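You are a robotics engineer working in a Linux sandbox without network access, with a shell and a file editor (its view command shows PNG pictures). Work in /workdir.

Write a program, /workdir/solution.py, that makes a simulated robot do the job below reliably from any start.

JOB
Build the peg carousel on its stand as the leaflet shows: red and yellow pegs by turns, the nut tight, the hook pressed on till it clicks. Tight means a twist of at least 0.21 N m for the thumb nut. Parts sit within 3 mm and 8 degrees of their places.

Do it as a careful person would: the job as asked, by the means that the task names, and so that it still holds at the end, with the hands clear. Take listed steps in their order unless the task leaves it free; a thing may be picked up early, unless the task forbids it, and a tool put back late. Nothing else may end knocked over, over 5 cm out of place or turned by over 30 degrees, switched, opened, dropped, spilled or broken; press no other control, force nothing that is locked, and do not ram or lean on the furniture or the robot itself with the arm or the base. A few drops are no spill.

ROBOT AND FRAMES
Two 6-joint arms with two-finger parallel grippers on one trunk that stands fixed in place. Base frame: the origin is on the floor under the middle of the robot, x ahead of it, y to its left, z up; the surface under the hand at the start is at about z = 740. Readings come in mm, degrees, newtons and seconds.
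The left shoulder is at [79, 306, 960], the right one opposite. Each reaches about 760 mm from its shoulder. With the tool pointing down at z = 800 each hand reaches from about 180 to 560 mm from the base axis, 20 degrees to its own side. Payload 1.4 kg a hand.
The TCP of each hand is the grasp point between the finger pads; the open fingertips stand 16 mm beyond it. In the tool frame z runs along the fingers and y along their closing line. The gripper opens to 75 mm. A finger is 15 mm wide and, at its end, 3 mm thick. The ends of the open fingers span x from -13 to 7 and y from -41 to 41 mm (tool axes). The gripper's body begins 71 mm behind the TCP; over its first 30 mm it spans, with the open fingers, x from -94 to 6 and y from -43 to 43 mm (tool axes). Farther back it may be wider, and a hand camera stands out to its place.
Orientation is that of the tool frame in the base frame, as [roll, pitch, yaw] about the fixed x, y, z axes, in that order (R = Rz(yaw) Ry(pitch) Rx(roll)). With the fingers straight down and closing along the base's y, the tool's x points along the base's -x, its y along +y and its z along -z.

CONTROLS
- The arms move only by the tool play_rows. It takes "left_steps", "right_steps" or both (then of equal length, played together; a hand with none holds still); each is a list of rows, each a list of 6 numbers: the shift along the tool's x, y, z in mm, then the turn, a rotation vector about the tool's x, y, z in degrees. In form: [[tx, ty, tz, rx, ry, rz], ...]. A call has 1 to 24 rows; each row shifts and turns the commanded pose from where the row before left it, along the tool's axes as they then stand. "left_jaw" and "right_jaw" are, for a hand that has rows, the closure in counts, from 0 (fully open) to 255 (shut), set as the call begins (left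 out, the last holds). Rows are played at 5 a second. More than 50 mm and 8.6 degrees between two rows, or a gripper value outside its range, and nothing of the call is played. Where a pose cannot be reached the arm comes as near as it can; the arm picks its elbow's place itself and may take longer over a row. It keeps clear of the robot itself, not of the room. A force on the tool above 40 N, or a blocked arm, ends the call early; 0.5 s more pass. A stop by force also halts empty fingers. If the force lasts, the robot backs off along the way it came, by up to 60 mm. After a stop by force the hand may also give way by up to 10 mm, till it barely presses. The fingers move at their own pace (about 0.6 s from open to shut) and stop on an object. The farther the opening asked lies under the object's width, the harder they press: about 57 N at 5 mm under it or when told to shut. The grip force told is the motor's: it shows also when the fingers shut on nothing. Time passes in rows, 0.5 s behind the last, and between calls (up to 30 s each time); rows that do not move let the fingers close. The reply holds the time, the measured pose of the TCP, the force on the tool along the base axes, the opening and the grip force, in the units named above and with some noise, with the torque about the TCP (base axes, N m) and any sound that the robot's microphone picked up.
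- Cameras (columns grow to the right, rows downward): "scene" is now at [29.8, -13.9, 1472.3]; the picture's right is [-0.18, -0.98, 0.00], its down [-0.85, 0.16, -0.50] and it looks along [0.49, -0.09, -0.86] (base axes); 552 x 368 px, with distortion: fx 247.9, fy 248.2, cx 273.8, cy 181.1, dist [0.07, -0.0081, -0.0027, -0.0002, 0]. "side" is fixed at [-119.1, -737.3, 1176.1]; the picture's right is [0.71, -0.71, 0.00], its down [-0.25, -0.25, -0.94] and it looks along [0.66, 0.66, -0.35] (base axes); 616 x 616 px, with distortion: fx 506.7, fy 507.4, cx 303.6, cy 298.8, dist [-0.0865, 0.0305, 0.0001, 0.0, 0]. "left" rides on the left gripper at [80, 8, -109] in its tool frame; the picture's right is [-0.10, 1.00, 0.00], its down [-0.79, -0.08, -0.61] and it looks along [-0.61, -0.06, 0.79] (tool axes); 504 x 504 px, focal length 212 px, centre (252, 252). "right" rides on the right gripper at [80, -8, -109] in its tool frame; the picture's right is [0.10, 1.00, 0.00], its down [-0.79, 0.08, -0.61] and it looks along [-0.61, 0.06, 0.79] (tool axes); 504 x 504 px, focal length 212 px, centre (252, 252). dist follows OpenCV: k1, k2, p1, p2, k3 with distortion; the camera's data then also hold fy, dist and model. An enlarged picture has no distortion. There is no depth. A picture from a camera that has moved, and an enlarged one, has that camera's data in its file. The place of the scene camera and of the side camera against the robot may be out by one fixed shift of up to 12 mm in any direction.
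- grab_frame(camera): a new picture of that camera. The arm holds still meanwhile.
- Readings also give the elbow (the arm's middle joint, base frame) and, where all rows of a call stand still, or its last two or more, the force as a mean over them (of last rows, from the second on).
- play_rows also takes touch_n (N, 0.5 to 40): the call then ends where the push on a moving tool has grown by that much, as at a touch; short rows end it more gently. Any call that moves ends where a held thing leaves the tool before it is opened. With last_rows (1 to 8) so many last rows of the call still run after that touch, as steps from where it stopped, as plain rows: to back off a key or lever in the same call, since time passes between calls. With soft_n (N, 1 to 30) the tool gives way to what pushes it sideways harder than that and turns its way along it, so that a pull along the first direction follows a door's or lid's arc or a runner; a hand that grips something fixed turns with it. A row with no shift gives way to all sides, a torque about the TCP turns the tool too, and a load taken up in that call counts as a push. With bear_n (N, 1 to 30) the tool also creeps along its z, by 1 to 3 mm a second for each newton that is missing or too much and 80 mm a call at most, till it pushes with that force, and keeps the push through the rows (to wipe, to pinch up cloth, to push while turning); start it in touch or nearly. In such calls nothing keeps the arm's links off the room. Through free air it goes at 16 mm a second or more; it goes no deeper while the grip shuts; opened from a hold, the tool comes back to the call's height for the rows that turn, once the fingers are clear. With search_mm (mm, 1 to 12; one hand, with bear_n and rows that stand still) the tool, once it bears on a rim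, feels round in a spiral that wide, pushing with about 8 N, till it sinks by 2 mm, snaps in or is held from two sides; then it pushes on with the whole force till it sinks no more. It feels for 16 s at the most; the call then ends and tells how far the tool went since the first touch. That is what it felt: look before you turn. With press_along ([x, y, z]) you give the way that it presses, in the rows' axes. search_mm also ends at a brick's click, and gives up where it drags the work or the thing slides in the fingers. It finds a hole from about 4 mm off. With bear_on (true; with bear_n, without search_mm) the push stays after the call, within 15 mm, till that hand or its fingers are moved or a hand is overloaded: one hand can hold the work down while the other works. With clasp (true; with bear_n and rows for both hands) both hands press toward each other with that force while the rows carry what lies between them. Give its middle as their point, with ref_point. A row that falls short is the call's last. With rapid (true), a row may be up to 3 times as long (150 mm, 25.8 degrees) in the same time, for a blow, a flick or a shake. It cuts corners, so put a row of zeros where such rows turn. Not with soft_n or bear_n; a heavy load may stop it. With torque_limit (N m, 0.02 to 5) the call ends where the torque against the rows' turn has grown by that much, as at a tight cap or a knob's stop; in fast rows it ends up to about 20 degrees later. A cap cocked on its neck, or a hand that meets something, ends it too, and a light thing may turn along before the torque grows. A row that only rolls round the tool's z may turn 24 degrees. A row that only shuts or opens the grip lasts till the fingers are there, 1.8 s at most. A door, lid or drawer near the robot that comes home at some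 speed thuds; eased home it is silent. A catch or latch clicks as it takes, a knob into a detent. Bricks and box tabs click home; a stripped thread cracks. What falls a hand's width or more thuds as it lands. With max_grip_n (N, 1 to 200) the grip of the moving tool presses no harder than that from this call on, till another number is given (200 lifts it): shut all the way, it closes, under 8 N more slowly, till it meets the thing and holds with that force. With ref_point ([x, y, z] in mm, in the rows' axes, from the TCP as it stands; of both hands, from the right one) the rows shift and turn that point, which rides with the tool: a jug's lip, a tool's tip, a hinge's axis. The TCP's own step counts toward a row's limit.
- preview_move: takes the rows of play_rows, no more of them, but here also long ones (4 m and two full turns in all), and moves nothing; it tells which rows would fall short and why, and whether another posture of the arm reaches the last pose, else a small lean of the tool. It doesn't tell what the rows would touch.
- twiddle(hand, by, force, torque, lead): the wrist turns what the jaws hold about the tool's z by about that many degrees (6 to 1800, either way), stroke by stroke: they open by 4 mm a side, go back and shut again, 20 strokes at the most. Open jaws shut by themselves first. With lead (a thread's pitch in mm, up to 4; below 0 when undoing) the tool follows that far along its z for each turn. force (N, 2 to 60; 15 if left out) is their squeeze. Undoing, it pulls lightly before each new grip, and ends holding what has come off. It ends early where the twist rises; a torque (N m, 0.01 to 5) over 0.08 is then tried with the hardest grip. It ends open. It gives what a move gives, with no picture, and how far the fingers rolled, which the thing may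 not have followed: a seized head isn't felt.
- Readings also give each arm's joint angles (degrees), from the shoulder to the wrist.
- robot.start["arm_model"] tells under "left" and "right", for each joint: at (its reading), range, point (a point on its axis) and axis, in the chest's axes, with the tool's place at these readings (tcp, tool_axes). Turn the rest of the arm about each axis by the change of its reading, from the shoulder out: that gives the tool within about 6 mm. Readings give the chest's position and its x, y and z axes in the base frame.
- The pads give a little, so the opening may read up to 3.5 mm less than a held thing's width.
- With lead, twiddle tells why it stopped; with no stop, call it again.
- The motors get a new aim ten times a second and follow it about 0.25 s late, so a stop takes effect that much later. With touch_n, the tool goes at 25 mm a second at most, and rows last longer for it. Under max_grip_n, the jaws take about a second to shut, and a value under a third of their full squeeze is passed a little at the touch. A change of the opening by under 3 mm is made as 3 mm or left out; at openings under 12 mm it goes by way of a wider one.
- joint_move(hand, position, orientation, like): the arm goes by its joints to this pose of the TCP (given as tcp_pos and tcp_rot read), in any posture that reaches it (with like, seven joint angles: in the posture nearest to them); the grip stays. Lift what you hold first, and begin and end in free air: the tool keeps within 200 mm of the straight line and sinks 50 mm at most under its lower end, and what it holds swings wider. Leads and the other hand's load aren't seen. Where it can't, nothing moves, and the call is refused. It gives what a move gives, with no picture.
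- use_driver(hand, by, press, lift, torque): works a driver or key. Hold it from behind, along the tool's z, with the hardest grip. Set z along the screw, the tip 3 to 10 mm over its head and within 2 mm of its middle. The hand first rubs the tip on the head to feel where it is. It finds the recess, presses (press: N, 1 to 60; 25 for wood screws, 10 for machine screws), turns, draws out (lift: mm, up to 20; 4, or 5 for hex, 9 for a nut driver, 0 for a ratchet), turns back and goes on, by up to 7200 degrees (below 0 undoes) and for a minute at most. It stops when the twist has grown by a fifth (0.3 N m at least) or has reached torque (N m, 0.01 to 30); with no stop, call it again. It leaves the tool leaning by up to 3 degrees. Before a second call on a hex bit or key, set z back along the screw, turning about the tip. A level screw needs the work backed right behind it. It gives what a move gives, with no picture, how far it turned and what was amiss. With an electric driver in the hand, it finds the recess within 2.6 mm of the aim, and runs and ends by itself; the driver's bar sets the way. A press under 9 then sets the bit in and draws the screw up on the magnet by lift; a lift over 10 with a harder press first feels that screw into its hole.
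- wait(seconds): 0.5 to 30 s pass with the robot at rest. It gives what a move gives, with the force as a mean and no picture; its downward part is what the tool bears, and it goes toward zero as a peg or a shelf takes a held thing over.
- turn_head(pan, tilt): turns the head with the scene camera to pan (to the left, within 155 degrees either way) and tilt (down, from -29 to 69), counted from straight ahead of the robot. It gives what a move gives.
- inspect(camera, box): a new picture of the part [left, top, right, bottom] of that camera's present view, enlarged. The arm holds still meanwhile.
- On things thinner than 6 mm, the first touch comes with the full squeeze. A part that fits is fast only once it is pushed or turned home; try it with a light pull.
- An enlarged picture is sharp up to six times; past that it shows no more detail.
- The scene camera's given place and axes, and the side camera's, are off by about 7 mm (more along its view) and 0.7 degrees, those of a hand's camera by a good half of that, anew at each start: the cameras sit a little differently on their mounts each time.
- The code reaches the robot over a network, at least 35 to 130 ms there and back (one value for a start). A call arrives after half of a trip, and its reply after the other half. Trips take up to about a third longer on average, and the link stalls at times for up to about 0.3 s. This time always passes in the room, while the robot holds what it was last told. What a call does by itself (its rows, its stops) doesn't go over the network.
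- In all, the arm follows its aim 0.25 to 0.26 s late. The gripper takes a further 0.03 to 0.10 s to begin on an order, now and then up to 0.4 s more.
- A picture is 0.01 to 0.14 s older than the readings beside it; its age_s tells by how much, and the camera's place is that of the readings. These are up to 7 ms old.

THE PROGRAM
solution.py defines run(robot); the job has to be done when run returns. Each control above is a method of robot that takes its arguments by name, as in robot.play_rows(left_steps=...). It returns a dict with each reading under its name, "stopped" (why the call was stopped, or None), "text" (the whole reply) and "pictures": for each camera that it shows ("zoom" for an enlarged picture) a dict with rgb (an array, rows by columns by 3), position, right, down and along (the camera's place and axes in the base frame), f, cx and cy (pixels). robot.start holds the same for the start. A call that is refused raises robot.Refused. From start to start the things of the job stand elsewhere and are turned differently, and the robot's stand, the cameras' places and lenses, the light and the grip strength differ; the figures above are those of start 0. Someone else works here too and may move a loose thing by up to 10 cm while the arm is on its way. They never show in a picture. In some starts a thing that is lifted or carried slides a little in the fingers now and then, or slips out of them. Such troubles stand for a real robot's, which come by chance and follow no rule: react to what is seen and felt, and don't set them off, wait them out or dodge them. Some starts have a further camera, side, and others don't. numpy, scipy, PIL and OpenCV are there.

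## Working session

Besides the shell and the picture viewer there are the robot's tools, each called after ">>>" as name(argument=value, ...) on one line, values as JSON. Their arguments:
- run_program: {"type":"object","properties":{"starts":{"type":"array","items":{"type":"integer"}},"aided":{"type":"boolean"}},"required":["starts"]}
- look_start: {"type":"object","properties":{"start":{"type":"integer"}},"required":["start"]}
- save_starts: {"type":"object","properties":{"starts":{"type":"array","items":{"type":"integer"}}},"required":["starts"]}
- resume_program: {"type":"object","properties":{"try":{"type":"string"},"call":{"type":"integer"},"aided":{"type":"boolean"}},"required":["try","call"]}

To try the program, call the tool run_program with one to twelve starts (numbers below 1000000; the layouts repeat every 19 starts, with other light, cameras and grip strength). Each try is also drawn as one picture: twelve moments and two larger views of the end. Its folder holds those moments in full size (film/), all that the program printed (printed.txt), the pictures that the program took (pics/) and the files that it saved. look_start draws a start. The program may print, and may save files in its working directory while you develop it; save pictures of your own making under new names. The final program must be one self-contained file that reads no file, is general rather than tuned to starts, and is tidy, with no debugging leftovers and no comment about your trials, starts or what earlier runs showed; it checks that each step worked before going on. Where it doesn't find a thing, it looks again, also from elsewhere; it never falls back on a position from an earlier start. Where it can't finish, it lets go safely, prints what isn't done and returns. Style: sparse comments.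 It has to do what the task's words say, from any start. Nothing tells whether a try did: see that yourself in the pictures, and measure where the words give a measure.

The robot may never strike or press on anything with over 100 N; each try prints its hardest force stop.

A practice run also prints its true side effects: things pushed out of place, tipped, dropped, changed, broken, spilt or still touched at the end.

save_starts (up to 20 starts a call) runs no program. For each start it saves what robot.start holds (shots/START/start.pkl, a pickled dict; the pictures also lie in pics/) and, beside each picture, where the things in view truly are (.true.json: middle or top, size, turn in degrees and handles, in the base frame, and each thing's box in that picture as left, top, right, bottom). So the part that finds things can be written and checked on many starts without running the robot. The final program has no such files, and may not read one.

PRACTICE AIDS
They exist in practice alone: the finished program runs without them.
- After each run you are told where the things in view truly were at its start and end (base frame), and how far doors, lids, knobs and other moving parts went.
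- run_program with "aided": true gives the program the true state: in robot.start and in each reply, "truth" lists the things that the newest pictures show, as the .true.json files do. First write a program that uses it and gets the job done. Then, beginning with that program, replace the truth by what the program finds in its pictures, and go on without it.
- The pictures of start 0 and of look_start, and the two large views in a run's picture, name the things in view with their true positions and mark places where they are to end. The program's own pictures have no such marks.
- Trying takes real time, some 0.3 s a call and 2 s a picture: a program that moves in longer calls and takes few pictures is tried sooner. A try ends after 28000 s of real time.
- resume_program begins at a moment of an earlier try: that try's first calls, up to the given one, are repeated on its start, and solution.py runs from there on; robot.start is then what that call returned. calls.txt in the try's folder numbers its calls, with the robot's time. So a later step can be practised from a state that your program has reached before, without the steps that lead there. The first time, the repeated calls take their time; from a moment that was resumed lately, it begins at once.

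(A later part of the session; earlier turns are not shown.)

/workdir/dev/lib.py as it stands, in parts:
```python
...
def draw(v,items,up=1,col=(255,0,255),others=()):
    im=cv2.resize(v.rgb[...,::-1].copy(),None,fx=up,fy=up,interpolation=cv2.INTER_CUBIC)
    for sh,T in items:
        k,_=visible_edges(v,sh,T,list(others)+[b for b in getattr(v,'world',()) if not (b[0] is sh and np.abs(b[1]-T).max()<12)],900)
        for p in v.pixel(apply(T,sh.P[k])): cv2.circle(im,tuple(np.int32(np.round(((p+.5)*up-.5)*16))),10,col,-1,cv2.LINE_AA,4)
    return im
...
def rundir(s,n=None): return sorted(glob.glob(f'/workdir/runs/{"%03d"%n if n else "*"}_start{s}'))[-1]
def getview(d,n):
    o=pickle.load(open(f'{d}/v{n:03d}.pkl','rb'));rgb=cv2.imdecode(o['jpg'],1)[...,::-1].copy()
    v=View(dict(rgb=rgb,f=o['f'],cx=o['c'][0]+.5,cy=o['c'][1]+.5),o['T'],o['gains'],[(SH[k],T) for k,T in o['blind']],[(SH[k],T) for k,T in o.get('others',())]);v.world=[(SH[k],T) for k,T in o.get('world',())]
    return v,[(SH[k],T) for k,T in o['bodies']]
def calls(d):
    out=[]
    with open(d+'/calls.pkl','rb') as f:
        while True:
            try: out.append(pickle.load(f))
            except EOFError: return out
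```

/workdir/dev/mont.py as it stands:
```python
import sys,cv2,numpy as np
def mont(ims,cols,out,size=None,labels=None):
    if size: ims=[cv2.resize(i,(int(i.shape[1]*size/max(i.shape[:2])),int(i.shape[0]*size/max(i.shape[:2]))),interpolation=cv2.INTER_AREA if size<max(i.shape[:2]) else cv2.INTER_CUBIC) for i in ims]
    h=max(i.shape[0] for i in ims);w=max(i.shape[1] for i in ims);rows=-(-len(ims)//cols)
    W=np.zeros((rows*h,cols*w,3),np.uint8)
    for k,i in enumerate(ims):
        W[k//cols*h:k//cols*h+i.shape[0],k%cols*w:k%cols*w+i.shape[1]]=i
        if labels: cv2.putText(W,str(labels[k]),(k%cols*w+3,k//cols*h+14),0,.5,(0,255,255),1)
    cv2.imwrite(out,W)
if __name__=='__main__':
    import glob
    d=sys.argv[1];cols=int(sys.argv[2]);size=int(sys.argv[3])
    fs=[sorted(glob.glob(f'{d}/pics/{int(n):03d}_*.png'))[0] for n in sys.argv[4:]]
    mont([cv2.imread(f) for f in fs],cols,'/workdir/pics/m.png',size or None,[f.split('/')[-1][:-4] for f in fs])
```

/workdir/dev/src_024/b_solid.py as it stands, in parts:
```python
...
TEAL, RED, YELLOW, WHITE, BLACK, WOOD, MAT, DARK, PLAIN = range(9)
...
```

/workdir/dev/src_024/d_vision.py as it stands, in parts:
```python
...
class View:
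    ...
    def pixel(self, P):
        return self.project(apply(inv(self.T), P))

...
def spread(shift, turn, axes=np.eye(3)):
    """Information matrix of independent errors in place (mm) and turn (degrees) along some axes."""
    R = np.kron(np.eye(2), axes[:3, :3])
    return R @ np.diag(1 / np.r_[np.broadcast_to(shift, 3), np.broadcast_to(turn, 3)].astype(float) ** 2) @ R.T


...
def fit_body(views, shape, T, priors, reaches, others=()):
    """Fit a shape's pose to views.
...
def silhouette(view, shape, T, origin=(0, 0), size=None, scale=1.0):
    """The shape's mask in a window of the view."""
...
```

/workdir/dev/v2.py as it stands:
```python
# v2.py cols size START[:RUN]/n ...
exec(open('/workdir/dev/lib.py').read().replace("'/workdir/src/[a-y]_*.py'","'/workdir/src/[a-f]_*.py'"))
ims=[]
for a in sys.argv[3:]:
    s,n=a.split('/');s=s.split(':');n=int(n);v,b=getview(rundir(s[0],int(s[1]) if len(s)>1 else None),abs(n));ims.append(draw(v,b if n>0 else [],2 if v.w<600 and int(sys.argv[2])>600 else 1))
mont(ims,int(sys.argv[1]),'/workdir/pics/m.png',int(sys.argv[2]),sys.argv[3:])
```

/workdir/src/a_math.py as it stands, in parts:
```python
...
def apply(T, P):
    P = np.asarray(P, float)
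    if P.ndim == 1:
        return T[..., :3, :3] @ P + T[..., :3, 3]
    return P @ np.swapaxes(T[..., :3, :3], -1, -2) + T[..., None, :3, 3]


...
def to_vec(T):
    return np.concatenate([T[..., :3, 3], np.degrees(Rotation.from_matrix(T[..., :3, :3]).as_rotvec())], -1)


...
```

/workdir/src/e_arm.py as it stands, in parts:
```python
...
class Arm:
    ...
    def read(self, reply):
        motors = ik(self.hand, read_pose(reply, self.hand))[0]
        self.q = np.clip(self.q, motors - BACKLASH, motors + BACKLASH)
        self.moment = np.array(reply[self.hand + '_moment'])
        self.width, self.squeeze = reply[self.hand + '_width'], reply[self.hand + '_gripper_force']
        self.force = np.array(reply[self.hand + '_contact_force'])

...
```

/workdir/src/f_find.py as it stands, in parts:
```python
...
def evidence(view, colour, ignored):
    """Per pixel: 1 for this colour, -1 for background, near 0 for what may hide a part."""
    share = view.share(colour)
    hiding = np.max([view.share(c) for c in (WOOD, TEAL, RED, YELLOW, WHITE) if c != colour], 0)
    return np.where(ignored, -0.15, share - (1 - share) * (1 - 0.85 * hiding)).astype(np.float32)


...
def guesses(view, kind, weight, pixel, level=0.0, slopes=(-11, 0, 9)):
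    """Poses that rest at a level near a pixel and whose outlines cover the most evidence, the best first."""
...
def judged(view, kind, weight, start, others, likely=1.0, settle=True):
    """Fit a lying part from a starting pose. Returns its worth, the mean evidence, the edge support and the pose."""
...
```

```bash
cd /workdir; sed -n 1,38p src/d_vision.py; sed -n 103,290p src/d_vision.py
```

```text
# ---------------------------------------------------------------- pictures and edge fitting

def ramp(x, zero, one):
    return np.clip((x - zero) / (one - zero), 0, 1)


def camera_pose(picture):
    u, _, vt = np.linalg.svd(np.c_[picture['right'], picture['down'], picture['along']])
    return pose(u @ vt, picture['position'])


class View:
    """A picture without distortion, with its camera's pose T in the kit frame.

    blind are the bodies that ride with the camera, in its frame, and others those of the other hand."""

    def __init__(self, picture, T, gains=(1, 1, 1), blind=(), others=()):
        self.rgb, self.f, self.T, self.blind, self.others = picture['rgb'], picture['f'], T, list(blind), list(others)
        self.c = np.array([picture['cx'], picture['cy']]) - 0.5
        self.h, self.w = self.rgb.shape[:2]
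        self.image = cv2.GaussianBlur(self.rgb.astype(np.float32), (0, 0), 0.7)
        self.balance(gains)

    def balance(self, gains):
        self.gains, self.maps = np.asarray(gains, np.float32), {}

    def project(self, C):
        return self.f * C[..., :2] / np.maximum(C[..., 2:], 1.0) + self.c

    def pixel(self, P):
        return self.project(apply(inv(self.T), P))

    def inside(self, uv, margin=3):
        return (uv > margin).all(-1) & (uv[..., 0] < self.w - 1 - margin) & (uv[..., 1] < self.h - 1 - margin)

    def ray(self, uv):
def visible_edges(view, shape, T, others=(), most=500):
    """Indices of the shape's edge points that the view should show, and which of them are on its outline."""
    M = inv(view.T) @ T
    eye = inv(M)[:3, 3]
    ray = unit(eye - shape.P)
    a, b = (ray * shape.n1).sum(1), (ray * shape.n2).sum(1)
    rim = (a * b < 0) | (shape.flat & (shape.colour == MAT))
    C = apply(M, shape.P)
    k = np.flatnonzero(((a * b < 0) | (shape.sharp & (a > 0.08) & (b > 0.08))) & (C[:, 2] > 25)
                       & view.inside(view.project(C)))
    seen = np.minimum(shape.spacing[k] * view.f / C[k, 2] * np.linalg.norm(np.cross(ray[k], shape.tangent[k]), axis=1), 6)
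    k = k[np.diff(np.floor(np.cumsum(seen) / max(2.0, seen.sum() / (1.4 * most))), prepend=0) > 0]
    k = k[~shape.hides(shape.P[k], eye, -0.05)]
    k = k[~view.blocked(C[k])]
    for other, To in [*others, *view.others]:
        N = inv(To) @ T
        P, e = apply(N, shape.P[k]), apply(N, eye)
        if len(k) and near_segment(other.centre, P.mean(0), e) < other.radius + np.ptp(P, axis=0).max():
            k = k[~other.hides(P, e)]
    return k, rim[k]


def near_segment(p, a, b):
    t = np.clip((p - a) @ (b - a) / max((b - a) @ (b - a), 1e-9), 0, 1)
    return np.linalg.norm(a + t * (b - a) - p)


class Matches:
    """For edge points of a shape, the likeliest picture edges across them."""

    def __init__(self, view, shape, T, seen, reach):
        k, self.rim = seen
        self.view, self.P, self.reach = view, shape.P[k], reach
        self.empty = len(k) < 4
        if self.empty:
            return
        M = inv(view.T) @ T
        self.uv = view.project(apply(M, self.P))
        t = unit(view.project(apply(M, self.P + 0.1 * shape.tangent[k])) - self.uv)
        n = np.c_[-t[:, 1], t[:, 0]]
        out = view.project(apply(M, self.P + 0.1 * shape.outward[k])) - self.uv
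        self.n = n * np.where((out * n).sum(1) < 0, -1, 1)[:, None]
        step = max(0.5, reach / 16)
        pad = int(np.ceil(2.5 / step))
        s = np.arange(-round(reach / step) - pad, round(reach / step) + pad + 1) * step
        line = self.uv[:, None] + self.n[:, None] * s[:, None]
        profile = sum(sample(view.image, line + o * t[:, None]) for o in (-1.5, 0, 1.5)) / 3
        w = max(1, round(1 / step))
        slope = np.linalg.norm(np.roll(profile, -w, 1) - np.roll(profile, w, 1), axis=2) / 2
        slope *= np.clip(125 / (profile.mean(2) + 10), 1, 2.2)
        like = np.ones_like(slope)
        for colour in np.unique(shape.colour[k]):
            rows = shape.colour[k] == colour
            like[rows] = sample(view.share(colour), line[rows])
        inner, outer = np.roll(like, pad, 1), np.roll(like, -pad, 1)
        fits = np.where(self.rim[:, None], (0.12 + 0.88 * inner) * (1 - 0.55 * outer), 0.7 * (0.1 + 0.9 * inner * outer))
        before, after = np.roll(slope, 1, 1), np.roll(slope, -1, 1)
        strength = fits * ramp(slope, 2.5, 12) * (0.6 + 0.4 * ramp(slope, 12, 45)) * ((slope >= before) & (slope > after))
        strength[:, :pad] = strength[:, -pad:] = 0
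        place = s + step * np.clip(0.5 * (before - after) / np.minimum(before - 2 * slope + after, -1e-6), -1, 1)
        best = np.argsort(-strength * np.exp(-0.5 * (s / reach) ** 2), axis=1)[:, :3]
        self.offsets, self.strengths = np.take_along_axis(place, best, 1), np.take_along_axis(strength, best, 1)

    def residuals(self, M, scale):
        """Points in the camera frame, their pixel gradients, residuals and weights for the camera-from-shape pose M."""
        C = apply(M, self.P)
        d = self.offsets - ((self.view.project(C) - self.uv) * self.n).sum(1)[:, None]
        w = self.strengths / (1 + (d / scale) ** 2) ** 2
        best = w.argmax(1)[:, None]
        g = self.view.f * self.n / C[:, 2:]
        g = np.c_[g, -(g * C[:, :2]).sum(1) / C[:, 2]]
        return C, g, np.take_along_axis(d, best, 1)[:, 0], np.take_along_axis(w, best, 1)[:, 0]

    def tally(self, M):
        """How many outline points there are, and how many outline and inner points have an edge close by."""
        if self.empty:
            return np.zeros(3)
        met = np.minimum(self.residuals(M, 1.5)[3] / 0.4, 1)
        return np.array([self.rim.sum(), met[self.rim].sum(), met[~self.rim].sum()])


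def spread(shift, turn, axes=np.eye(3)):
    """Information matrix of independent errors in place (mm) and turn (degrees) along some axes."""
    R = np.kron(np.eye(2), axes[:3, :3])
    return R @ np.diag(1 / np.r_[np.broadcast_to(shift, 3), np.broadcast_to(turn, 3)].astype(float) ** 2) @ R.T


def doubt_of(shift, turn, axes=np.eye(3)):
    """The covariance of such errors."""
    return np.linalg.inv(spread(shift, turn, axes))


def nudged(T, x, pivot):
    return shifted(turned(T, from_vec(x)[:3, :3], pivot), x[:3])


def offset_from(T, T0, point):
    """Shift of a point of T and turn, against T0, in the outer frame's axes."""
    return np.r_[apply(T, point) - apply(T0, point), to_vec(T @ inv(T0))[3:]]


def solve_pose(groups, T, point, priors, scales, edge_error):
    """Gauss-Newton on a pose T. groups(T) yields matches, their camera-from-shape pose, the camera's pose and a sign."""
    H = np.eye(6) * 1e-6
    for scale in scales:
        pivot = apply(T, point)
        H, b = np.eye(6) * 1e-6, np.zeros(6)
        for T0, info in priors:
            H, b = H + info, b - info @ offset_from(T, T0, point)
        for m, M, camera, sign in groups(T):
            if m.empty:
                continue
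            C, g, d, w = m.residuals(M, scale)
            g = sign * g @ camera[:3, :3].T
            J = np.c_[g, np.radians(np.cross(apply(camera, C) - pivot, g))]
            w = w / (edge_error * max(scale, 0.8)) ** 2
            H, b = H + J.T @ (J * w[:, None]), b + J.T @ (w * d)
        T = nudged(T, np.linalg.solve(H, b), pivot)
    return T, H


def scales_for(reach):
    return np.maximum(np.array([0.8, 0.6, 0.4, 0.3, 0.25]) * reach, 0.7)


def fit_body(views, shape, T, priors, reaches, others=()):
    """Fit a shape's pose to views.

    Returns the pose, its information matrix, and the support of outline and inner edges with the outline's length."""
    for reach in reaches:
        found = [Matches(v, shape, T, visible_edges(v, shape, T, others, 300), reach) for v in views]
        T, H = solve_pose(lambda X: [(m, inv(m.view.T) @ X, m.view.T, 1) for m in found],
                          T, shape.centre, priors, scales_for(reach), 3.0)
    tally = sum(m.tally(inv(m.view.T) @ T) for m in found)
    return T, H, np.r_[tally[1:] / max(tally[0], 12), tally[0]]


def fuse(views, shape, T, doubt, start, hiding, error):
    """Fit a pose to views in turn, each with a small error of its own. hiding(T) tells what may hide the shape.

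    Returns the pose and, for each view, the pose as it shows there, its edge support and how well it is in sight."""
    fits = {}
    for view in views:
        centre = apply(T, shape.centre)
        ray = centre - view.T[:3, 3]
        axes, distance = swing(EZ, unit(ray)), np.linalg.norm(ray)
        total = doubt + doubt_of([error, error, 0.012 * distance], [0.8, 0.8, 0.3], axes)
        aside = np.sqrt(np.diag(axes.T @ total[:3, :3] @ axes)[:2].max())
        aside += 0.6 * shape.radius * np.radians(np.sqrt(np.diag(total)[3:].max()))
        reaches = [r for r in (24, 14, 8) if r < 2.5 * aside * view.f / distance]
        X = start
        for some in filter(None, (reaches, [5, 3])):
            X, H, support = fit_body([view], shape, X, [(T, np.linalg.inv(total))], some, hiding(X))
        fits[view] = X, support[0], min(support[2] / 50, 1)
        if support[0] > 0.42 and support[2] > 15:
            gain = doubt @ np.linalg.inv(total)
            start = T = nudged(T, gain @ offset_from(X, T, shape.centre), centre)
            doubt = doubt - gain @ (total - np.linalg.inv(H)) @ gain.T
    return T, fits


def fit_camera(view, bodies, others, point, priors, reaches):
    """Fit a view's camera pose to bodies of known pose. Returns its information matrix and the edge support."""
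    for reach in reaches:
        found = [(Matches(view, s, T, visible_edges(view, s, T, [b for b in bodies if b[0] is not s] + list(others),
                                                    700 if s is STAND else 250), reach), T) for s, T in bodies]
        view.T, H = solve_pose(lambda X: [(m, inv(X) @ T, X, -1) for m, T in found],
                               view.T, point, priors, scales_for(reach), 3.0)
    tally = sum(m.tally(inv(view.T) @ T) for m, T in found)
    return H, tally[1] / max(tally[0], 1), tally[0]


def silhouette(view, shape, T, origin=(0, 0), size=None, scale=1.0):
    """The shape's mask in a window of the view."""
    mask = np.zeros(size or (view.h, view.w), np.uint8)
    M = inv(view.T) @ T
    for s in shape.solids:
        C = apply(M, s.points)
        if C[:, 2].min() > 5:
            uv = (view.project(C) + 0.5 - origin) * scale - 0.5
            cv2.fillConvexPoly(mask, cv2.convexHull(np.round(np.clip(uv, -4000, 4000) * 8).astype(np.int32)), 1, shift=3)
    return mask
```

```bash
cd /workdir; export OMP_NUM_THREADS=1; sed -n 40,60p dev/lib.py; grep -n "def resting" -A12 src/*.py; grep -n "^RESTS" -A8 src/*.py; cat > /tmp/t.py <<'E'
exec(open('/workdir/dev/lib.py').read())
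d=rundir(7,26)
for n in (102,106,110,114,120,134,136,58,74,90):
    v,bodies=getview(d,n)[:2] if isinstance(getview(d,n),tuple) else (getview(d,n),None)
    sh,T=(bodies or v.bodies)[0]
    others=[b for b in v.world if not (b[0] is sh and np.abs(b[1]-T).max()<25)]
    colour=WHITE
    alike = [(shape, X) for shape, X in others if (shape.colour == colour).any()]
    ignored = sum(silhouette(v, *body) for body in alike + [(shape, v.T @ X) for shape, X in v.blind]) > 0
    weight, shaded = evidence(v, colour, ignored), v.shaded(colour)
    t=time.time()
    fits=[judged(shaded,'arm',weight,T,others)]+[judged(shaded,'arm',weight,X,others) for X in guesses(v,'arm',weight,v.pixel(apply(T,sh.centre)))]
    print(n,'%.1fs'%(time.time()-t),'own %.0f %.2f up %.1f|'%(fits[0][0],fits[0][2],fits[0][3][2,2]),['%.0f %.2f up %.1f z%.0f'%(f[0],f[2],f[3][2,2],apply(f[3],sh.centre)[2]) for f in sorted(fits[1:],key=lambda f:-f[0])[:4]])
E
python3 /tmp/t.py
```

```text
def getview(d,n):
    o=pickle.load(open(f'{d}/v{n:03d}.pkl','rb'));rgb=cv2.imdecode(o['jpg'],1)[...,::-1].copy()
    v=View(dict(rgb=rgb,f=o['f'],cx=o['c'][0]+.5,cy=o['c'][1]+.5),o['T'],o['gains'],[(SH[k],T) for k,T in o['blind']],[(SH[k],T) for k,T in o.get('others',())]);v.world=[(SH[k],T) for k,T in o.get('world',())]
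    return v,[(SH[k],T) for k,T in o['bodies']]
def calls(d):
    out=[]
    with open(d+'/calls.pkl','rb') as f:
        while True:
            try: out.append(pickle.load(f))
            except EOFError: return out
src/f_find.py:11:def resting(kind, R):
src/f_find.py-12-    """The pose in which a part turned by R has its middle over the origin and touches z = 0."""
src/f_find.py-13-    shape = SHAPES[kind]
src/f_find.py-14-    return pose(R, [*-(R @ shape.centre)[:2], -(shape.corners @ R[2]).min()])
src/f_find.py-15-
src/f_find.py-16-
src/f_find.py-17-def rest_poses(kind):
src/f_find.py-18-    """The ways in which a part lies on a flat top, each with the turn after which it looks the same."""
src/f_find.py-19-    upright, upturned = np.eye(3), rot(EX, 180)
src/f_find.py-20-    peg = [(upright, 180), (rot(EY, 96), 360), (rot(EX, 97), 360), (upturned, 180)]
src/f_find.py-21-    arm = [(rot(EY, slope) @ rot(EX, roll), 360) for roll, slope in ((0, 5.3), (90, -2.9), (-90, -2.9), (180, 0))]
src/f_find.py-22-    ways = {'arm': arm,
src/f_find.py-23-            'red': peg, 'yellow': peg, 'cover': [(upright, 1), (upturned, 1)], 'nut': [(upright, 1), (rot(EX, 90), 180)],
src/f_find.py:28:RESTS = {kind: rest_poses(kind) for kind in SHAPES}
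src/f_find.py-29-
src/f_find.py-30-
src/f_find.py-31-def white_balance(view):
src/f_find.py-32-    mat = view.mat_colours()
src/f_find.py-33-    if len(mat) > 12:
src/f_find.py-34-        grey = np.median(mat, 0)
src/f_find.py-35-        view.balance(grey.mean() / grey)
src/f_find.py-36-    return view.gains
102 1.2s own 1259 0.53 up 1.0| ['1587 0.54 up 1.0 z8', '1568 0.83 up -1.0 z11', '1336 0.42 up -0.0 z9', '1103 0.32 up -0.1 z16']
106 1.2s own 1424 0.63 up 1.0| ['1715 0.61 up 1.0 z8', '1539 0.85 up -1.0 z11', '1347 0.43 up -0.0 z10', '1337 0.76 up -1.0 z14']
110 1.1s own 1655 0.78 up 1.0| ['1620 0.77 up 1.0 z13', '1447 0.83 up -1.0 z11', '1254 0.60 up 1.0 z14', '1251 0.74 up -1.0 z15']
114 1.1s own 1959 0.92 up 1.0| ['1980 0.91 up 1.0 z7', '1458 0.83 up -1.0 z11', '1301 0.78 up -1.0 z15', '1247 0.62 up 1.0 z15']
120 1.2s own 1867 0.86 up 1.0| ['1871 0.84 up 1.0 z8', '1461 0.84 up -1.0 z11', '1232 0.61 up 1.0 z13', '1220 0.74 up -1.0 z15']
134 1.2s own 1920 0.92 up 1.0| ['1934 0.92 up 1.0 z8', '1565 0.76 up 1.0 z13', '1459 0.86 up -1.0 z12', '1415 0.66 up 1.0 z14']
136 1.2s own 1571 0.76 up 1.0| ['1371 0.65 up 1.0 z14', '1128 0.71 up -1.0 z15', '1106 0.57 up 1.0 z17', '980 0.46 up 0.0 z9']
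58 1.2s own 2548 0.94 up 1.0| ['2507 0.93 up 1.0 z13', '2045 0.72 up 1.0 z14', '1615 0.71 up 1.0 z18', '1274 0.69 up -1.0 z23']
74 1.1s own 1669 0.89 up 1.0| ['1519 0.81 up 1.0 z6', '1069 0.59 up 1.0 z5', '932 0.62 up -1.0 z12', '794 0.41 up 0.0 z11']
90 0.9s own 1986 0.82 up 1.0| ['2014 0.83 up 1.0 z7', '1265 0.76 up -1.0 z11', '1025 0.60 up 1.0 z14', '974 0.57 up 1.0 z14']
```

```bash
cd /workdir; export OMP_NUM_THREADS=1; cat > /tmp/t.py <<'E'
exec(open('/workdir/dev/lib.py').read())
d=rundir(7,26)
cs=calls(d)
for c in cs:
    if c['n'] in (5,307,353,377) and 'truth' in c['r']:
        print(c['n'],[t for t in c['r']['truth'] if 'arm' in str(t.get('name'))])
ims=[]
for n in (102,114,134):
    v,bodies=getview(d,n)
    sh,T=bodies[0]
    others=[b for b in v.world if not (b[0] is sh and np.abs(b[1]-T).max()<25)]
    colour=WHITE
    weight, shaded = evidence(v, colour, np.zeros((v.h,v.w),bool)), v.shaded(colour)
    fits=[judged(shaded,'arm',weight,X,others) for X in guesses(v,'arm',weight,v.pixel(apply(T,sh.centre)))]
    f=max((f for f in fits if f[3][2,2]<-.5),key=lambda f:f[0])
    print(to_vec(f[3]),f[3][2,:3],fit_body([shaded],sh,f[3],[(f[3],spread(1,1))],[3],others)[2],fit_body([shaded],sh,T,[(T,spread(1,1))],[3],others)[2])
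    uv=v.pixel(apply(f[3],[0,0,0])).astype(int)
    for X in (f[3],T):
        im=draw(v,[(sh,X)],4); ims.append(im[max(uv[1]*4-200,0):uv[1]*4+220,uv[0]*4-210:uv[0]*4+210])
cv2.imwrite('pics/m.png',np.vstack([np.hstack(ims[::2]),np.hstack(ims[1::2])]))
E
python3 /tmp/t.py | cut -c1-900; grep -n "'arm':" -A6 src/c_model.py | head -30
```

```text
5 [{'name': 'carousel arm', 'centre': [375.0, 316.0, 763.0], 'size': [119.0, 22.0, 22.0], 'yaw': -90.0, 'tilt': 0, 'foot_top_z': [752.0, 774.0]}, {'name': 'carousel arm', 'centre': [421.0, 316.0, 763.0], 'size': [119.0, 22.0, 22.0], 'yaw': -90.0, 'tilt': 0, 'foot_top_z': [752.0, 774.0]}, {'name': 'carousel arm', 'centre': [649.0, 410.0, 752.0], 'size': [119.0, 22.0, 22.0], 'yaw': -1.0, 'tilt': 11, 'foot_top_z': [729.0, 774.0]}, {'name': 'carousel arm', 'centre': [578.0, 183.0, 755.0], 'size': [119.0, 22.0, 22.0], 'yaw': 79.0, 'tilt': 6, 'foot_top_z': [738.0, 773.0]}, {'name': 'carousel arm', 'centre': [530.0, 332.0, 760.0], 'size': [119.0, 22.0, 22.0], 'yaw': -3.0, 'tilt': 180, 'foot_top_z': [749.0, 771.0]}, {'name': 'carousel arm', 'centre': [412.0, 160.0, 755.0], 'size': [119.0, 22.0, 22.0], 'yaw': 166.0, 'tilt': 6, 'foot_top_z': [738.0, 773.0]}]
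307 [{'name': 'carousel arm', 'centre': [578.0, 11.0, 811.0], 'size': [119.0, 22.0, 22.0], 'yaw': -30.0, 'tilt': 0, 'foot_top_z': [800.0, 822.0]}, {'name': 'carousel arm', 'centre': [510.0, 129.0, 811.0], 'size': [119.0, 22.0, 22.0], 'yaw': 90.0, 'tilt': 0, 'foot_top_z': [800.0, 822.0]}, {'name': 'carousel arm', 'centre': [510.0, -28.0, 811.0], 'size': [119.0, 22.0, 22.0], 'yaw': -90.0, 'tilt': 0, 'foot_top_z': [800.0, 822.0]}, {'name': 'carousel arm', 'centre': [442.0, 89.0, 811.0], 'size': [119.0, 22.0, 22.0], 'yaw': 150.0, 'tilt': 0, 'foot_top_z': [800.0, 822.0]}, {'name': 'carousel arm', 'centre': [530.0, 332.0, 760.0], 'size': [119.0, 22.0, 22.0], 'yaw': -3.0, 'tilt': 180, 'foot_top_z': [749.0, 771.0]}, {'name': 'carousel arm', 'centre': [578.0, 89.0, 811.0], 'size': [119.0, 22.0, 22.0], 'yaw': 30.0, 'tilt': 0, 'foot_top_z': [800.0, 822.0]}]
353 [{'name': 'carousel arm', 'centre': [578.0, 12.0, 811.0], 'size': [119.0, 22.0, 22.0], 'yaw': -30.0, 'tilt': 0, 'foot_top_z': [800.0, 822.0]}, {'name': 'carousel arm', 'centre': [510.0, 129.0, 811.0], 'size': [119.0, 22.0, 22.0], 'yaw': 90.0, 'tilt': 0, 'foot_top_z': [800.0, 822.0]}, {'name': 'carousel arm', 'centre': [510.0, -28.0, 811.0], 'size': [119.0, 22.0, 22.0], 'yaw': -90.0, 'tilt': 0, 'foot_top_z': [800.0, 822.0]}, {'name': 'carousel arm', 'centre': [442.0, 90.0, 811.0], 'size': [119.0, 22.0, 22.0], 'yaw': 150.0, 'tilt': 0, 'foot_top_z': [800.0, 822.0]}, {'name': 'carousel arm', 'centre': [531.0, 331.0, 760.0], 'size': [119.0, 22.0, 22.0], 'yaw': -2.0, 'tilt': 180, 'foot_top_z': [749.0, 771.0]}, {'name': 'carousel arm', 'centre': [578.0, 90.0, 811.0], 'size': [119.0, 22.0, 22.0], 'yaw': 30.0, 'tilt': 0, 'foot_top_z': [800.0, 822.0]}]
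377 [{'name': 'carousel arm', 'centre': [578.0, 12.0, 811.0], 'size': [119.0, 22.0, 22.0], 'yaw': -30.0, 'tilt': 0, 'foot_top_z': [800.0, 822.0]}, {'name': 'carousel arm', 'centre': [510.0, 129.0, 811.0], 'size': [119.0, 22.0, 22.0], 'yaw': 90.0, 'tilt': 0, 'foot_top_z': [800.0, 822.0]}, {'name': 'carousel arm', 'centre': [510.0, -28.0, 811.0], 'size': [119.0, 22.0, 22.0], 'yaw': -90.0, 'tilt': 0, 'foot_top_z': [800.0, 822.0]}, {'name': 'carousel arm', 'centre': [442.0, 90.0, 811.0], 'size': [119.0, 22.0, 22.0], 'yaw': 150.0, 'tilt': 0, 'foot_top_z': [800.0, 822.0]}, {'name': 'carousel arm', 'centre': [531.0, 331.0, 760.0], 'size': [119.0, 22.0, 22.0], 'yaw': -2.0, 'tilt': 180, 'foot_top_z': [749.0, 771.0]}, {'name': 'carousel arm', 'centre': [578.0, 90.0, 811.0], 'size': [119.0, 22.0, 22.0], 'yaw': 30.0, 'tilt': 0, 'foot_top_z': [800.0, 822.0]}]
[ -31.46  284.4    11.49 -179.89    4.5    -0.07] [ 0. -0. -1.] [  0.83   0.2  243.  ] [  0.53   0.12 247.  ]
[ -29.49  282.95   10.8  -177.52    2.99   -0.77] [ 0.01 -0.04 -1.  ] [  0.82   0.05 260.  ] [  0.92   0.03 233.  ]
[-32.92 284.73  12.99 179.84  -4.75  -0.68] [-0.01  0.   -1.  ] [  0.85   0.04 261.  ] [  0.92   0.01 238.  ]
66:SHAPES = {'arm': make_arm(), 'red': make_peg(RED), 'yellow': make_peg(YELLOW), 'cover': make_cover(),
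67-          'nut': make_nut(), 'hook': make_hook()}
68-
69-
70-# ---------------------------------------------------------------- the gripper (tool frame)
71-
72-def make_finger(side):
```

View /workdir/pics/m.png

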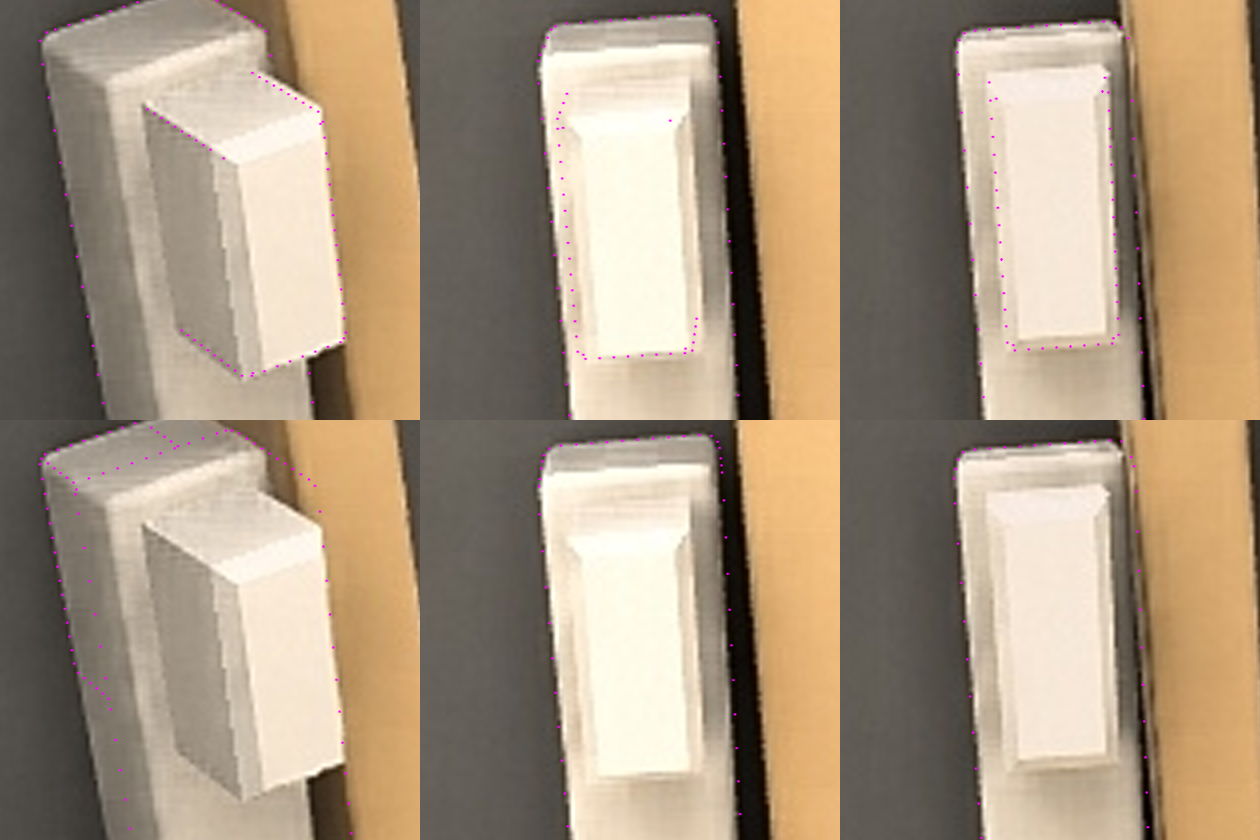

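```bash
cd /workdir; awk '$1>=684 && $1<=800' runs/026_start7/out.txt | grep -vE "travel|anchor| look |STATE|shows|survey" | cut -c1-180 | head -36; echo; awk '$1>=90 && $1<=150' runs/026_start9/out.txt | grep -vE "travel|anchor| look |STATE|shows|survey" | cut -c1-180 | head -16;  awk '$1>=520 && $1<=580' runs/026_start9/out.txt | grep -vE "travel|anchor| look |STATE|shows" | cut -c1-180 | head -24
```

```text
684 1026s TROUBLE the right hand stopped short: out of reach 
684 1026s plan arm held aside left stop 2.0 cpu 0.6 
689 1045s held arm ['0.83'] [-0.08  0.17  0.49  0.19 -0.44 -0.14] 0.83 1.0  [v181]
703 1057s hub [ 0.05  0.15  0.    0.   -0.   -0.09] [  0.95   0.51 135.  ] 
703 1057s plan arm [-94. 151.   7.]  left fit 0.6 cpu 1.2 
708 1078s examine arm mean 0.83 sup 0.76 0 [ 2.32 -0.08  0.48  1.54  2.33  2.51]  [v184]
715 1087s at 1.0 [ 0.83 -0.63  0.45 -0.13 -0.13 -0.01] [-1.  -0.1  1.6] 
716 1087s refit arm [  0.72   0.03 197.  ] [-0.62  0.12 -0.28 -0.84  0.89  0.59]  [v185]
717 1089s grip width 11.0 of 12.0 [ 1.28 -0.9   0.78  0.74 -1.02 -0.53] 
719 1090s held arm ['0.78'] [-0.39  0.78  0.52  0.45 -0.07 -0.98] 0.78 1.0  [v186]
719 1090s plan arm held  left fit 0.3 cpu 0.0 
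722 1098s watch right 2.5 2.0 [-0.27  0.88 -0.38] 280.0 [ 0.61  0.28 -0.74] 
727 1108s held arm ['0.62'] [ 0.42  0.16 -0.2   0.1  -0.09  0.07] 0.46 1.0 0.77 1.0  [v189] [v190]
735 1116s held arm ['0.60'] [-0.16 -0.31 -0.46  0.3  -3.68 -0.11] 0.42 1.0 0.79 1.0  [v191] [v192]
735 1116s enter ('arm', 210) left 0.7 q2 57 [ 0.81 -0.59] [-0.56  0.22 -0.32] [ 1.61 -2.15  4.77] [ 3.17 -1.28  7.71  1.23 -3.3  -0.41] [-5.3  3.6  4.2] 
738 1120s held arm ['0.55'] [-0.25  0.04  0.77  0.03 -1.17  0.46] 0.46 1.0 0.63 1.0  [v193] [v194]
738 1120s down [ 2.9  -1.96  5.22  0.29 -1.8  -0.57] [-6.8  2.6  3.5] 
741 1123s held arm ['0.59'] [ 1.17 -0.29  0.75  0.24 -1.91 -0.21] 0.42 1.0 0.76 1.0  [v195] [v196]
747 1130s held arm ['0.55'] [-0.58  0.2   0.93  0.2   0.04  0.39] 0.45 1.0 0.65 1.0  [v197] [v198]
747 1130s enter ('arm', 210) left 0.6 q2 47 [ 0.81 -0.59] [ 0.03 -0.3   0.63] [ 4.13 -2.23  2.99] [ 4.44 -1.78  2.04 -0.37 -0.38 -0.61] [-10.3   6.6   1.7] 
750 1133s held arm ['0.62'] [ 0.57 -0.28  1.62  0.1   0.76 -0.02] 0.49 1.0 0.75 1.0  [v199] [v200]
750 1133s down [ 3.15 -2.39  3.06 -1.12 -0.24  0.11] [ 2.3 -0.8  1.4] 
754 1138s sits ('arm', 210) 0.66 [ 3.13 -2.32  1.07 -2.04  1.94  0.06]  [v201] [v202]
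754 1138s TROUBLE a arm does not sit 
767 1156s hub [ 0.27  0.01  0.    0.   -0.    0.11] [  0.96   0.34 136.  ] 
767 1156s plan arm [-34. -44.   7.]  left take inf cpu 0.3 
767 1156s slide arm 2.5 ('right', array([ 0.33,  0.33, -0.88]), array([77.68, 13.93,  4.83]), array([-50.81, -21.05,   0.  ])) 
772 1190s examine arm mean 0.20 sup 0.44 6 [-28.05  -1.83  62.84   3.82  -7.15  -3.91]  [v205]
772 1190s TROUBLE a arm is not where it was 
783 1200s hub [ 0.27  0.01  0.    0.   -0.    0.11] [  0.97   0.34 135.  ] 
783 1200s plan arm [-34. -44.   7.]  left take inf cpu 0.3 
783 1200s slide arm 2.3 ('left', array([ 0.17, -0.17, -0.97]), array([79.48, 17.76,  2.51]), array([-50.81, -21.05,   0.  ])) 
788 1241s examine arm mean -0.40 sup 0.07 0 [-0.22 -1.11 -1.71 -0.11 -0.07 -0.41]  [v208]
788 1241s TROUBLE a arm is not where it was 
799 1253s hub [ 0.21  0.04  0.    0.   -0.    0.08] [  0.85   0.47 135.  ] 
799 1253s plan arm [-41. -50.   7.]  left pass 4.0 cpu 0.8 

90 156s held hook ['0.83'] [ 0.21  0.07 -0.03 -0.16 -0.05 -0.07] 0.83 1.0  [v028]
93 161s plan arm [-136.  266.   15.]  left fit 2.3 cpu 1.4 
100 184s examine arm mean 0.16 sup 0.78 0 [-4.81  1.11 -0.64 -0.12 -0.6   0.38]  [v030]
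100 184s TROUBLE a arm is not where it was 
109 193s hub [ 0.33 -0.03  0.   -0.   -0.    0.12] [  0.97   1.18 171.  ] 
109 193s plan arm [-136.  266.   14.]  left stop 3.5 cpu 3.4 
109 193s plan arm [-73. 262.  17.]  left stop 3.4 cpu 4.2 
113 226s examine arm mean 0.88 sup 0.89 0 [-2.43  0.69 -4.34  2.01 -2.38  1.3 ]  [v033]
118 232s at 0.2 [-0.16 -0.08 -0.17 -0.01  0.08  0.14] [ 2.9 -0.4 -1. ] 
119 232s refit arm [  0.82   0.11 250.  ] [ 0.77 -0.03 -0.05  0.7  -0.76  0.05]  [v034]
120 233s grip width 11.3 of 12.0 [-1.17  0.2  -0.68 -0.7   0.87  0.1 ] 
122 235s held arm ['0.82'] [-0.05 -1.07  0.15 -0.32 -0.1  -0.19] 0.82 1.0  [v035]
122 235s plan arm held  left stop 3.1 cpu 0.6 
124 239s held arm ['0.87'] [-0.12 -0.19  0.02 -0.12  0.2   0.02] 0.87 1.0  [v037]
127 244s plan arm [-148.   68.    7.]  right fit 1.7 cpu 1.3 
134 270s examine arm mean 0.37 sup 0.78 0 [ 0.02  0.44 -0.23 -0.89 -0.13 -0.27]  [v039]
520 858s grip width 11.3 of 12.0 [-1.06 -0.22  0.68 -0.12  0.06 -0.03] 
526 873s held arm ['0.72'] [ 0.36 -0.01  0.42  0.13 -0.41 -0.21] 0.72 1.0  [v167]
526 873s plan arm held  right fit 0.1 cpu 0.0 
528 876s watch left 2.1 1.7 [ 0.46 -0.77 -0.44] 280.0 [ 0.7   0.46 -0.55] 
533 883s held arm ['0.73'] [ 0.03  0.34  0.42 -0.39 -0.24  0.13] 0.74 1.0 0.72 1.0  [v170] [v171]
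538 888s held arm ['0.78'] [-1.74  0.07  0.09 -0.47 -0.31  0.08] 0.83 1.0 0.73 1.0  [v172] [v173]
538 888s enter ('arm', 210) left 0.9 q2 73 [0.87 0.49] [-0.73 -0.41 -0.83] [-2.01 -1.85 -0.57] [-0.51 -0.36  0.21  0.01  0.65  0.09] [-5.2 -2.3  2.3] 
539 890s down [ 0.95  0.99  0.65  0.11  0.02 -0.08] [5.4 2.7 1.1] 
543 893s sits ('arm', 210) 0.83 [-0.44  0.04  0.17  1.81  1.27 -0.16]  [v174] [v175]
543 893s plan arm [110. 133.   7.]  left take 5.3 cpu 0.2 
549 909s examine arm mean 0.72 sup 0.67 14 [-4.9   7.54 -0.78 -1.2  -1.34 -0.14]  [v177]
549 909s replan 9.7 1.8 0.24033627973562477 [ 0.  0. 30.] 
549 909s plan arm [105. 140.   6.]  left take 5.6 cpu 0.3 
553 921s examine arm mean 0.49 sup 0.78 7 [ 3.5  -6.13  0.88  0.93  2.42  0.56]  [v179]
553 921s replan 7.9 2.7 4.448846628760019e-05 [15.21  0.   25.86] 
553 921s plan arm [109. 134.   7.]  left take 5.5 cpu 0.2 
557 933s examine arm mean 0.71 sup 0.69 0 [-2.38  5.88 -0.97  0.47 -1.98  0.03]  [v181]
565 943s at 0.4 [ 0.34 -0.3   0.27 -0.05 -0.1  -0.06] [-0.3  0.8  1.1] 
566 943s refit arm [  0.75   0.12 215.  ] [-0.62  0.58 -1.36 -1.85  0.53 -0.81]  [v182]
567 944s grip width 0.0 of 16.2 [ 3.96 -2.83  6.7   1.47 -1.35  0.65] 
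569 948s TROUBLE the fingers missed a part 
578 956s hub [ 0.57 -0.15  0.   -0.   -0.    0.45] [  0.92   0.51 135.  ] 
578 956s survey [('cover', [119.0, -295.0, 7.0], 0), ('hook', [-128.0, -126.0, 9.0], 0), ('red', [-11.0, -282.0, 31.0], 0), ('red', [-15.0, -344.0, 32.0], 0), ('red', [-124.0, -211
578 956s TROUBLE no arm is seen 
```

```bash
cd /workdir; export OMP_NUM_THREADS=1; python3 dev/v2.py 4 330 9:26/30 9:26/39 9:26/177 9:26/179 9:26/181 9:26/182 7:26/184 7:26/189 7:26/197 7:26/198 7:26/201 7:26/202 >/dev/null
```

```text
(no output)
```

View /workdir/pics/m.png

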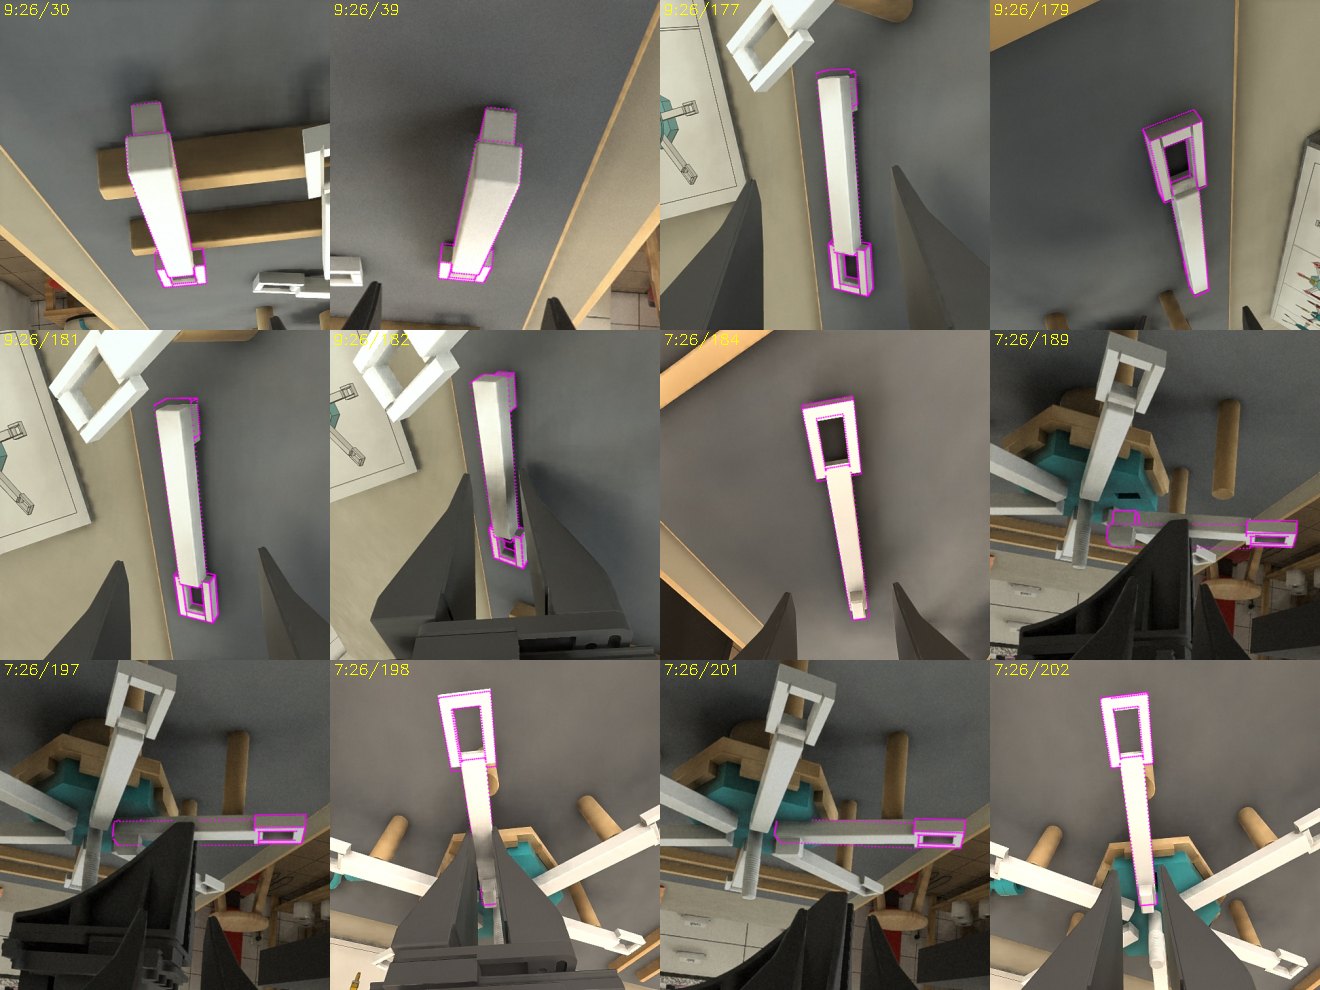

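```bash
cd /workdir; grep -H -A1 "of 16.2" runs/02[2-6]_start*/out.txt | grep -v "^--" | sed 's/runs.//; s/.out.txt//' | cut -c1-125 | grep -v travel | grep -v 026_start7 | head -60
```

```text
022_start0:298 503s grip width 0.0 of 16.2 [27.72 -9.16 31.25 -2.43 -4.31 -0.04] 
022_start0-300 507s TROUBLE the fingers missed a part 
022_start1:541 754s grip width 11.4 of 16.2 [-0.3  -0.83  0.81  0.07  0.26 -0.06] 
022_start1-543 756s held arm ['0.81', '0.46'] [-1.84  3.19 -1.24 15.53  2.94 -9.53]  [v113]
022_start14:278 468s grip width 11.3 of 16.2 [ 0.77  1.38  0.02 -0.52 -0.12 -0.07] 
022_start14-280 470s held arm ['0.82', '0.55'] [  0.2   -3.86   0.17 -17.91  -1.21   2.33]  [v065]
022_start14:399 653s grip width 6.3 of 16.2 [ 1.07 -0.05  3.92  0.09 -0.02 -0.16] 
022_start14-401 657s held arm ['0.40', '0.43'] [ -1.44  -9.68   2.6  -37.77  -1.72  -6.11]  [v096]
022_start14:439 728s grip width 10.3 of 16.2 [ 0.03 -0.16  0.69  0.17  0.65 -0.13] 
022_start14-441 730s held arm ['0.76', '0.76'] [-0.1   4.68  1.11 18.09  1.32  2.66]  [v107]
022_start14:746 1120s grip width 10.3 of 16.2 [-1.32  1.11 -1.   -0.91  0.57 -0.6 ] 
022_start14-748 1122s held arm ['0.32', '0.58'] [-0.09  4.51  0.82 18.41 -1.83  1.59]  [v164]
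022_start2:446 772s grip width 11.5 of 16.2 [ 1.26  6.76 -3.57  3.14 -0.41  1.95] 
022_start2-448 774s held arm ['0.86', '0.63'] [-1.31  3.86  1.92 26.3   3.21  8.  ]  [v113]
022_start2:852 1346s grip width 0.0 of 16.2 [ 6.99  8.58 35.2  -0.05 -6.01  2.07] 
022_start2-854 1350s TROUBLE the fingers missed a part 
022_start2:879 1386s grip width 0.0 of 16.2 [ 7.88  4.26 29.82 -1.4  -7.82  1.79] 
022_start2-881 1390s TROUBLE the fingers missed a part 
022_start2:920 1453s grip width 0.0 of 16.2 [ 7.77 12.45 31.53 -1.79 -9.4   3.9 ] 
022_start2-922 1456s TROUBLE the fingers missed a part 
022_start2:947 1495s grip width 0.0 of 16.2 [ 3.63 12.7  27.64  0.33 -4.84  4.13] 
022_start2-949 1498s TROUBLE the fingers missed a part 
022_start2:1001 1576s grip width 0.0 of 16.2 [ 9.03  7.27 35.46  1.01 -7.08  3.16] 
022_start2-1003 1580s TROUBLE the fingers missed a part 
022_start3:183 265s grip width 11.2 of 16.2 [ 1.4   0.23  1.98  0.29 -0.68  0.07] 
022_start3-185 267s held arm ['0.87', '0.60'] [-0.32  3.63  1.08 17.55  3.33 -3.15]  [v046]
022_start3:269 382s grip width 10.9 of 16.2 [ 1.91  0.96  3.32 -0.59 -0.2  -0.33] 
022_start3-271 384s held arm ['0.76', '0.38'] [ -2.58  -5.29   6.91 -25.64   6.57  12.73]  [v063]
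022_start9:428 833s grip width 11.3 of 16.2 [ 2.02  0.99  3.38 -0.29 -0.3  -0.07] 
022_start9-430 835s held arm ['0.69', '0.77'] [ 1.53  3.82  0.99 16.96  0.6  -5.32]  [v129]
022_start9:507 957s grip width 11.0 of 16.2 [ 0.39 -1.89 -1.62  0.08 -0.75 -0.19] 
022_start9-509 959s held arm ['0.91', '0.51'] [ -1.73  -6.76   1.26 -27.41   3.28   7.56]  [v151]
026_start0:348 578s grip width 11.7 of 16.2 [-1.4  -0.16 -1.29 -0.5  -0.32 -0.2 ] 
026_start0-350 580s held arm ['0.79', '0.42'] [-0.3   3.7  -0.43 16.17  1.25  6.78] 0.79 1.0  [v105]
026_start0:518 824s grip width 14.0 of 16.2 [-2.18 -0.83  0.33  0.36  0.16 -0.22] 
026_start0-520 826s held arm ['0.25', '0.22'] [  0.57   4.59   0.99  24.29   0.   -13.93] 0.25 1.0  [v141]
026_start1:336 566s grip width 11.4 of 16.2 [ 1.48  0.64  1.6   0.91  0.43 -0.62] 
026_start1-338 568s held arm ['0.73', '0.34'] [-0.88  3.9  -0.09 16.16  7.64 -7.68] 0.73 1.0  [v109]
026_start2:354 589s grip width 11.2 of 16.2 [ 1.78 -0.22  3.36  0.07 -0.45 -0.11] 
026_start2-356 590s held arm ['0.77', '0.58'] [-1.7   7.26  2.25 26.48  2.38  9.97] 0.77 1.0  [v127]
026_start3:252 410s grip width 11.2 of 16.2 [ 1.47  0.13  1.59  0.02 -0.83 -0.03] 
026_start3-254 412s held arm ['0.84', '0.51'] [-1.21  3.6   0.6  17.3   2.6  -2.82] 0.84 1.0  [v081]
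026_start3:281 453s grip width 14.7 of 16.2 [ 0.97  0.58  2.1  -0.17  0.02 -0.12] 
026_start3-283 455s held arm ['0.51', '0.36'] [  0.38  -6.12   0.74 -26.08   1.6   11.05] 0.51 1.0  [v093]
026_start4:356 643s grip width 11.1 of 16.2 [-0.89 -0.25 -3.79 -0.46 -0.16  0.01] 
026_start4-358 647s held arm ['0.73', '0.37'] [ 0.23  2.56  0.35 18.07 -1.83 -2.03] 0.73 1.0  [v121]
026_start6:257 442s grip width 11.3 of 16.2 [-0.25 -1.43  0.14  0.   -0.89 -0.16] 
026_start6-259 444s held arm ['0.77', '0.46'] [  0.16  -3.71   0.95 -17.74  -2.21   4.4 ] 0.77 1.0  [v077]
026_start9:567 944s grip width 0.0 of 16.2 [ 3.96 -2.83  6.7   1.47 -1.35  0.65] 
026_start9-569 948s TROUBLE the fingers missed a part 
```

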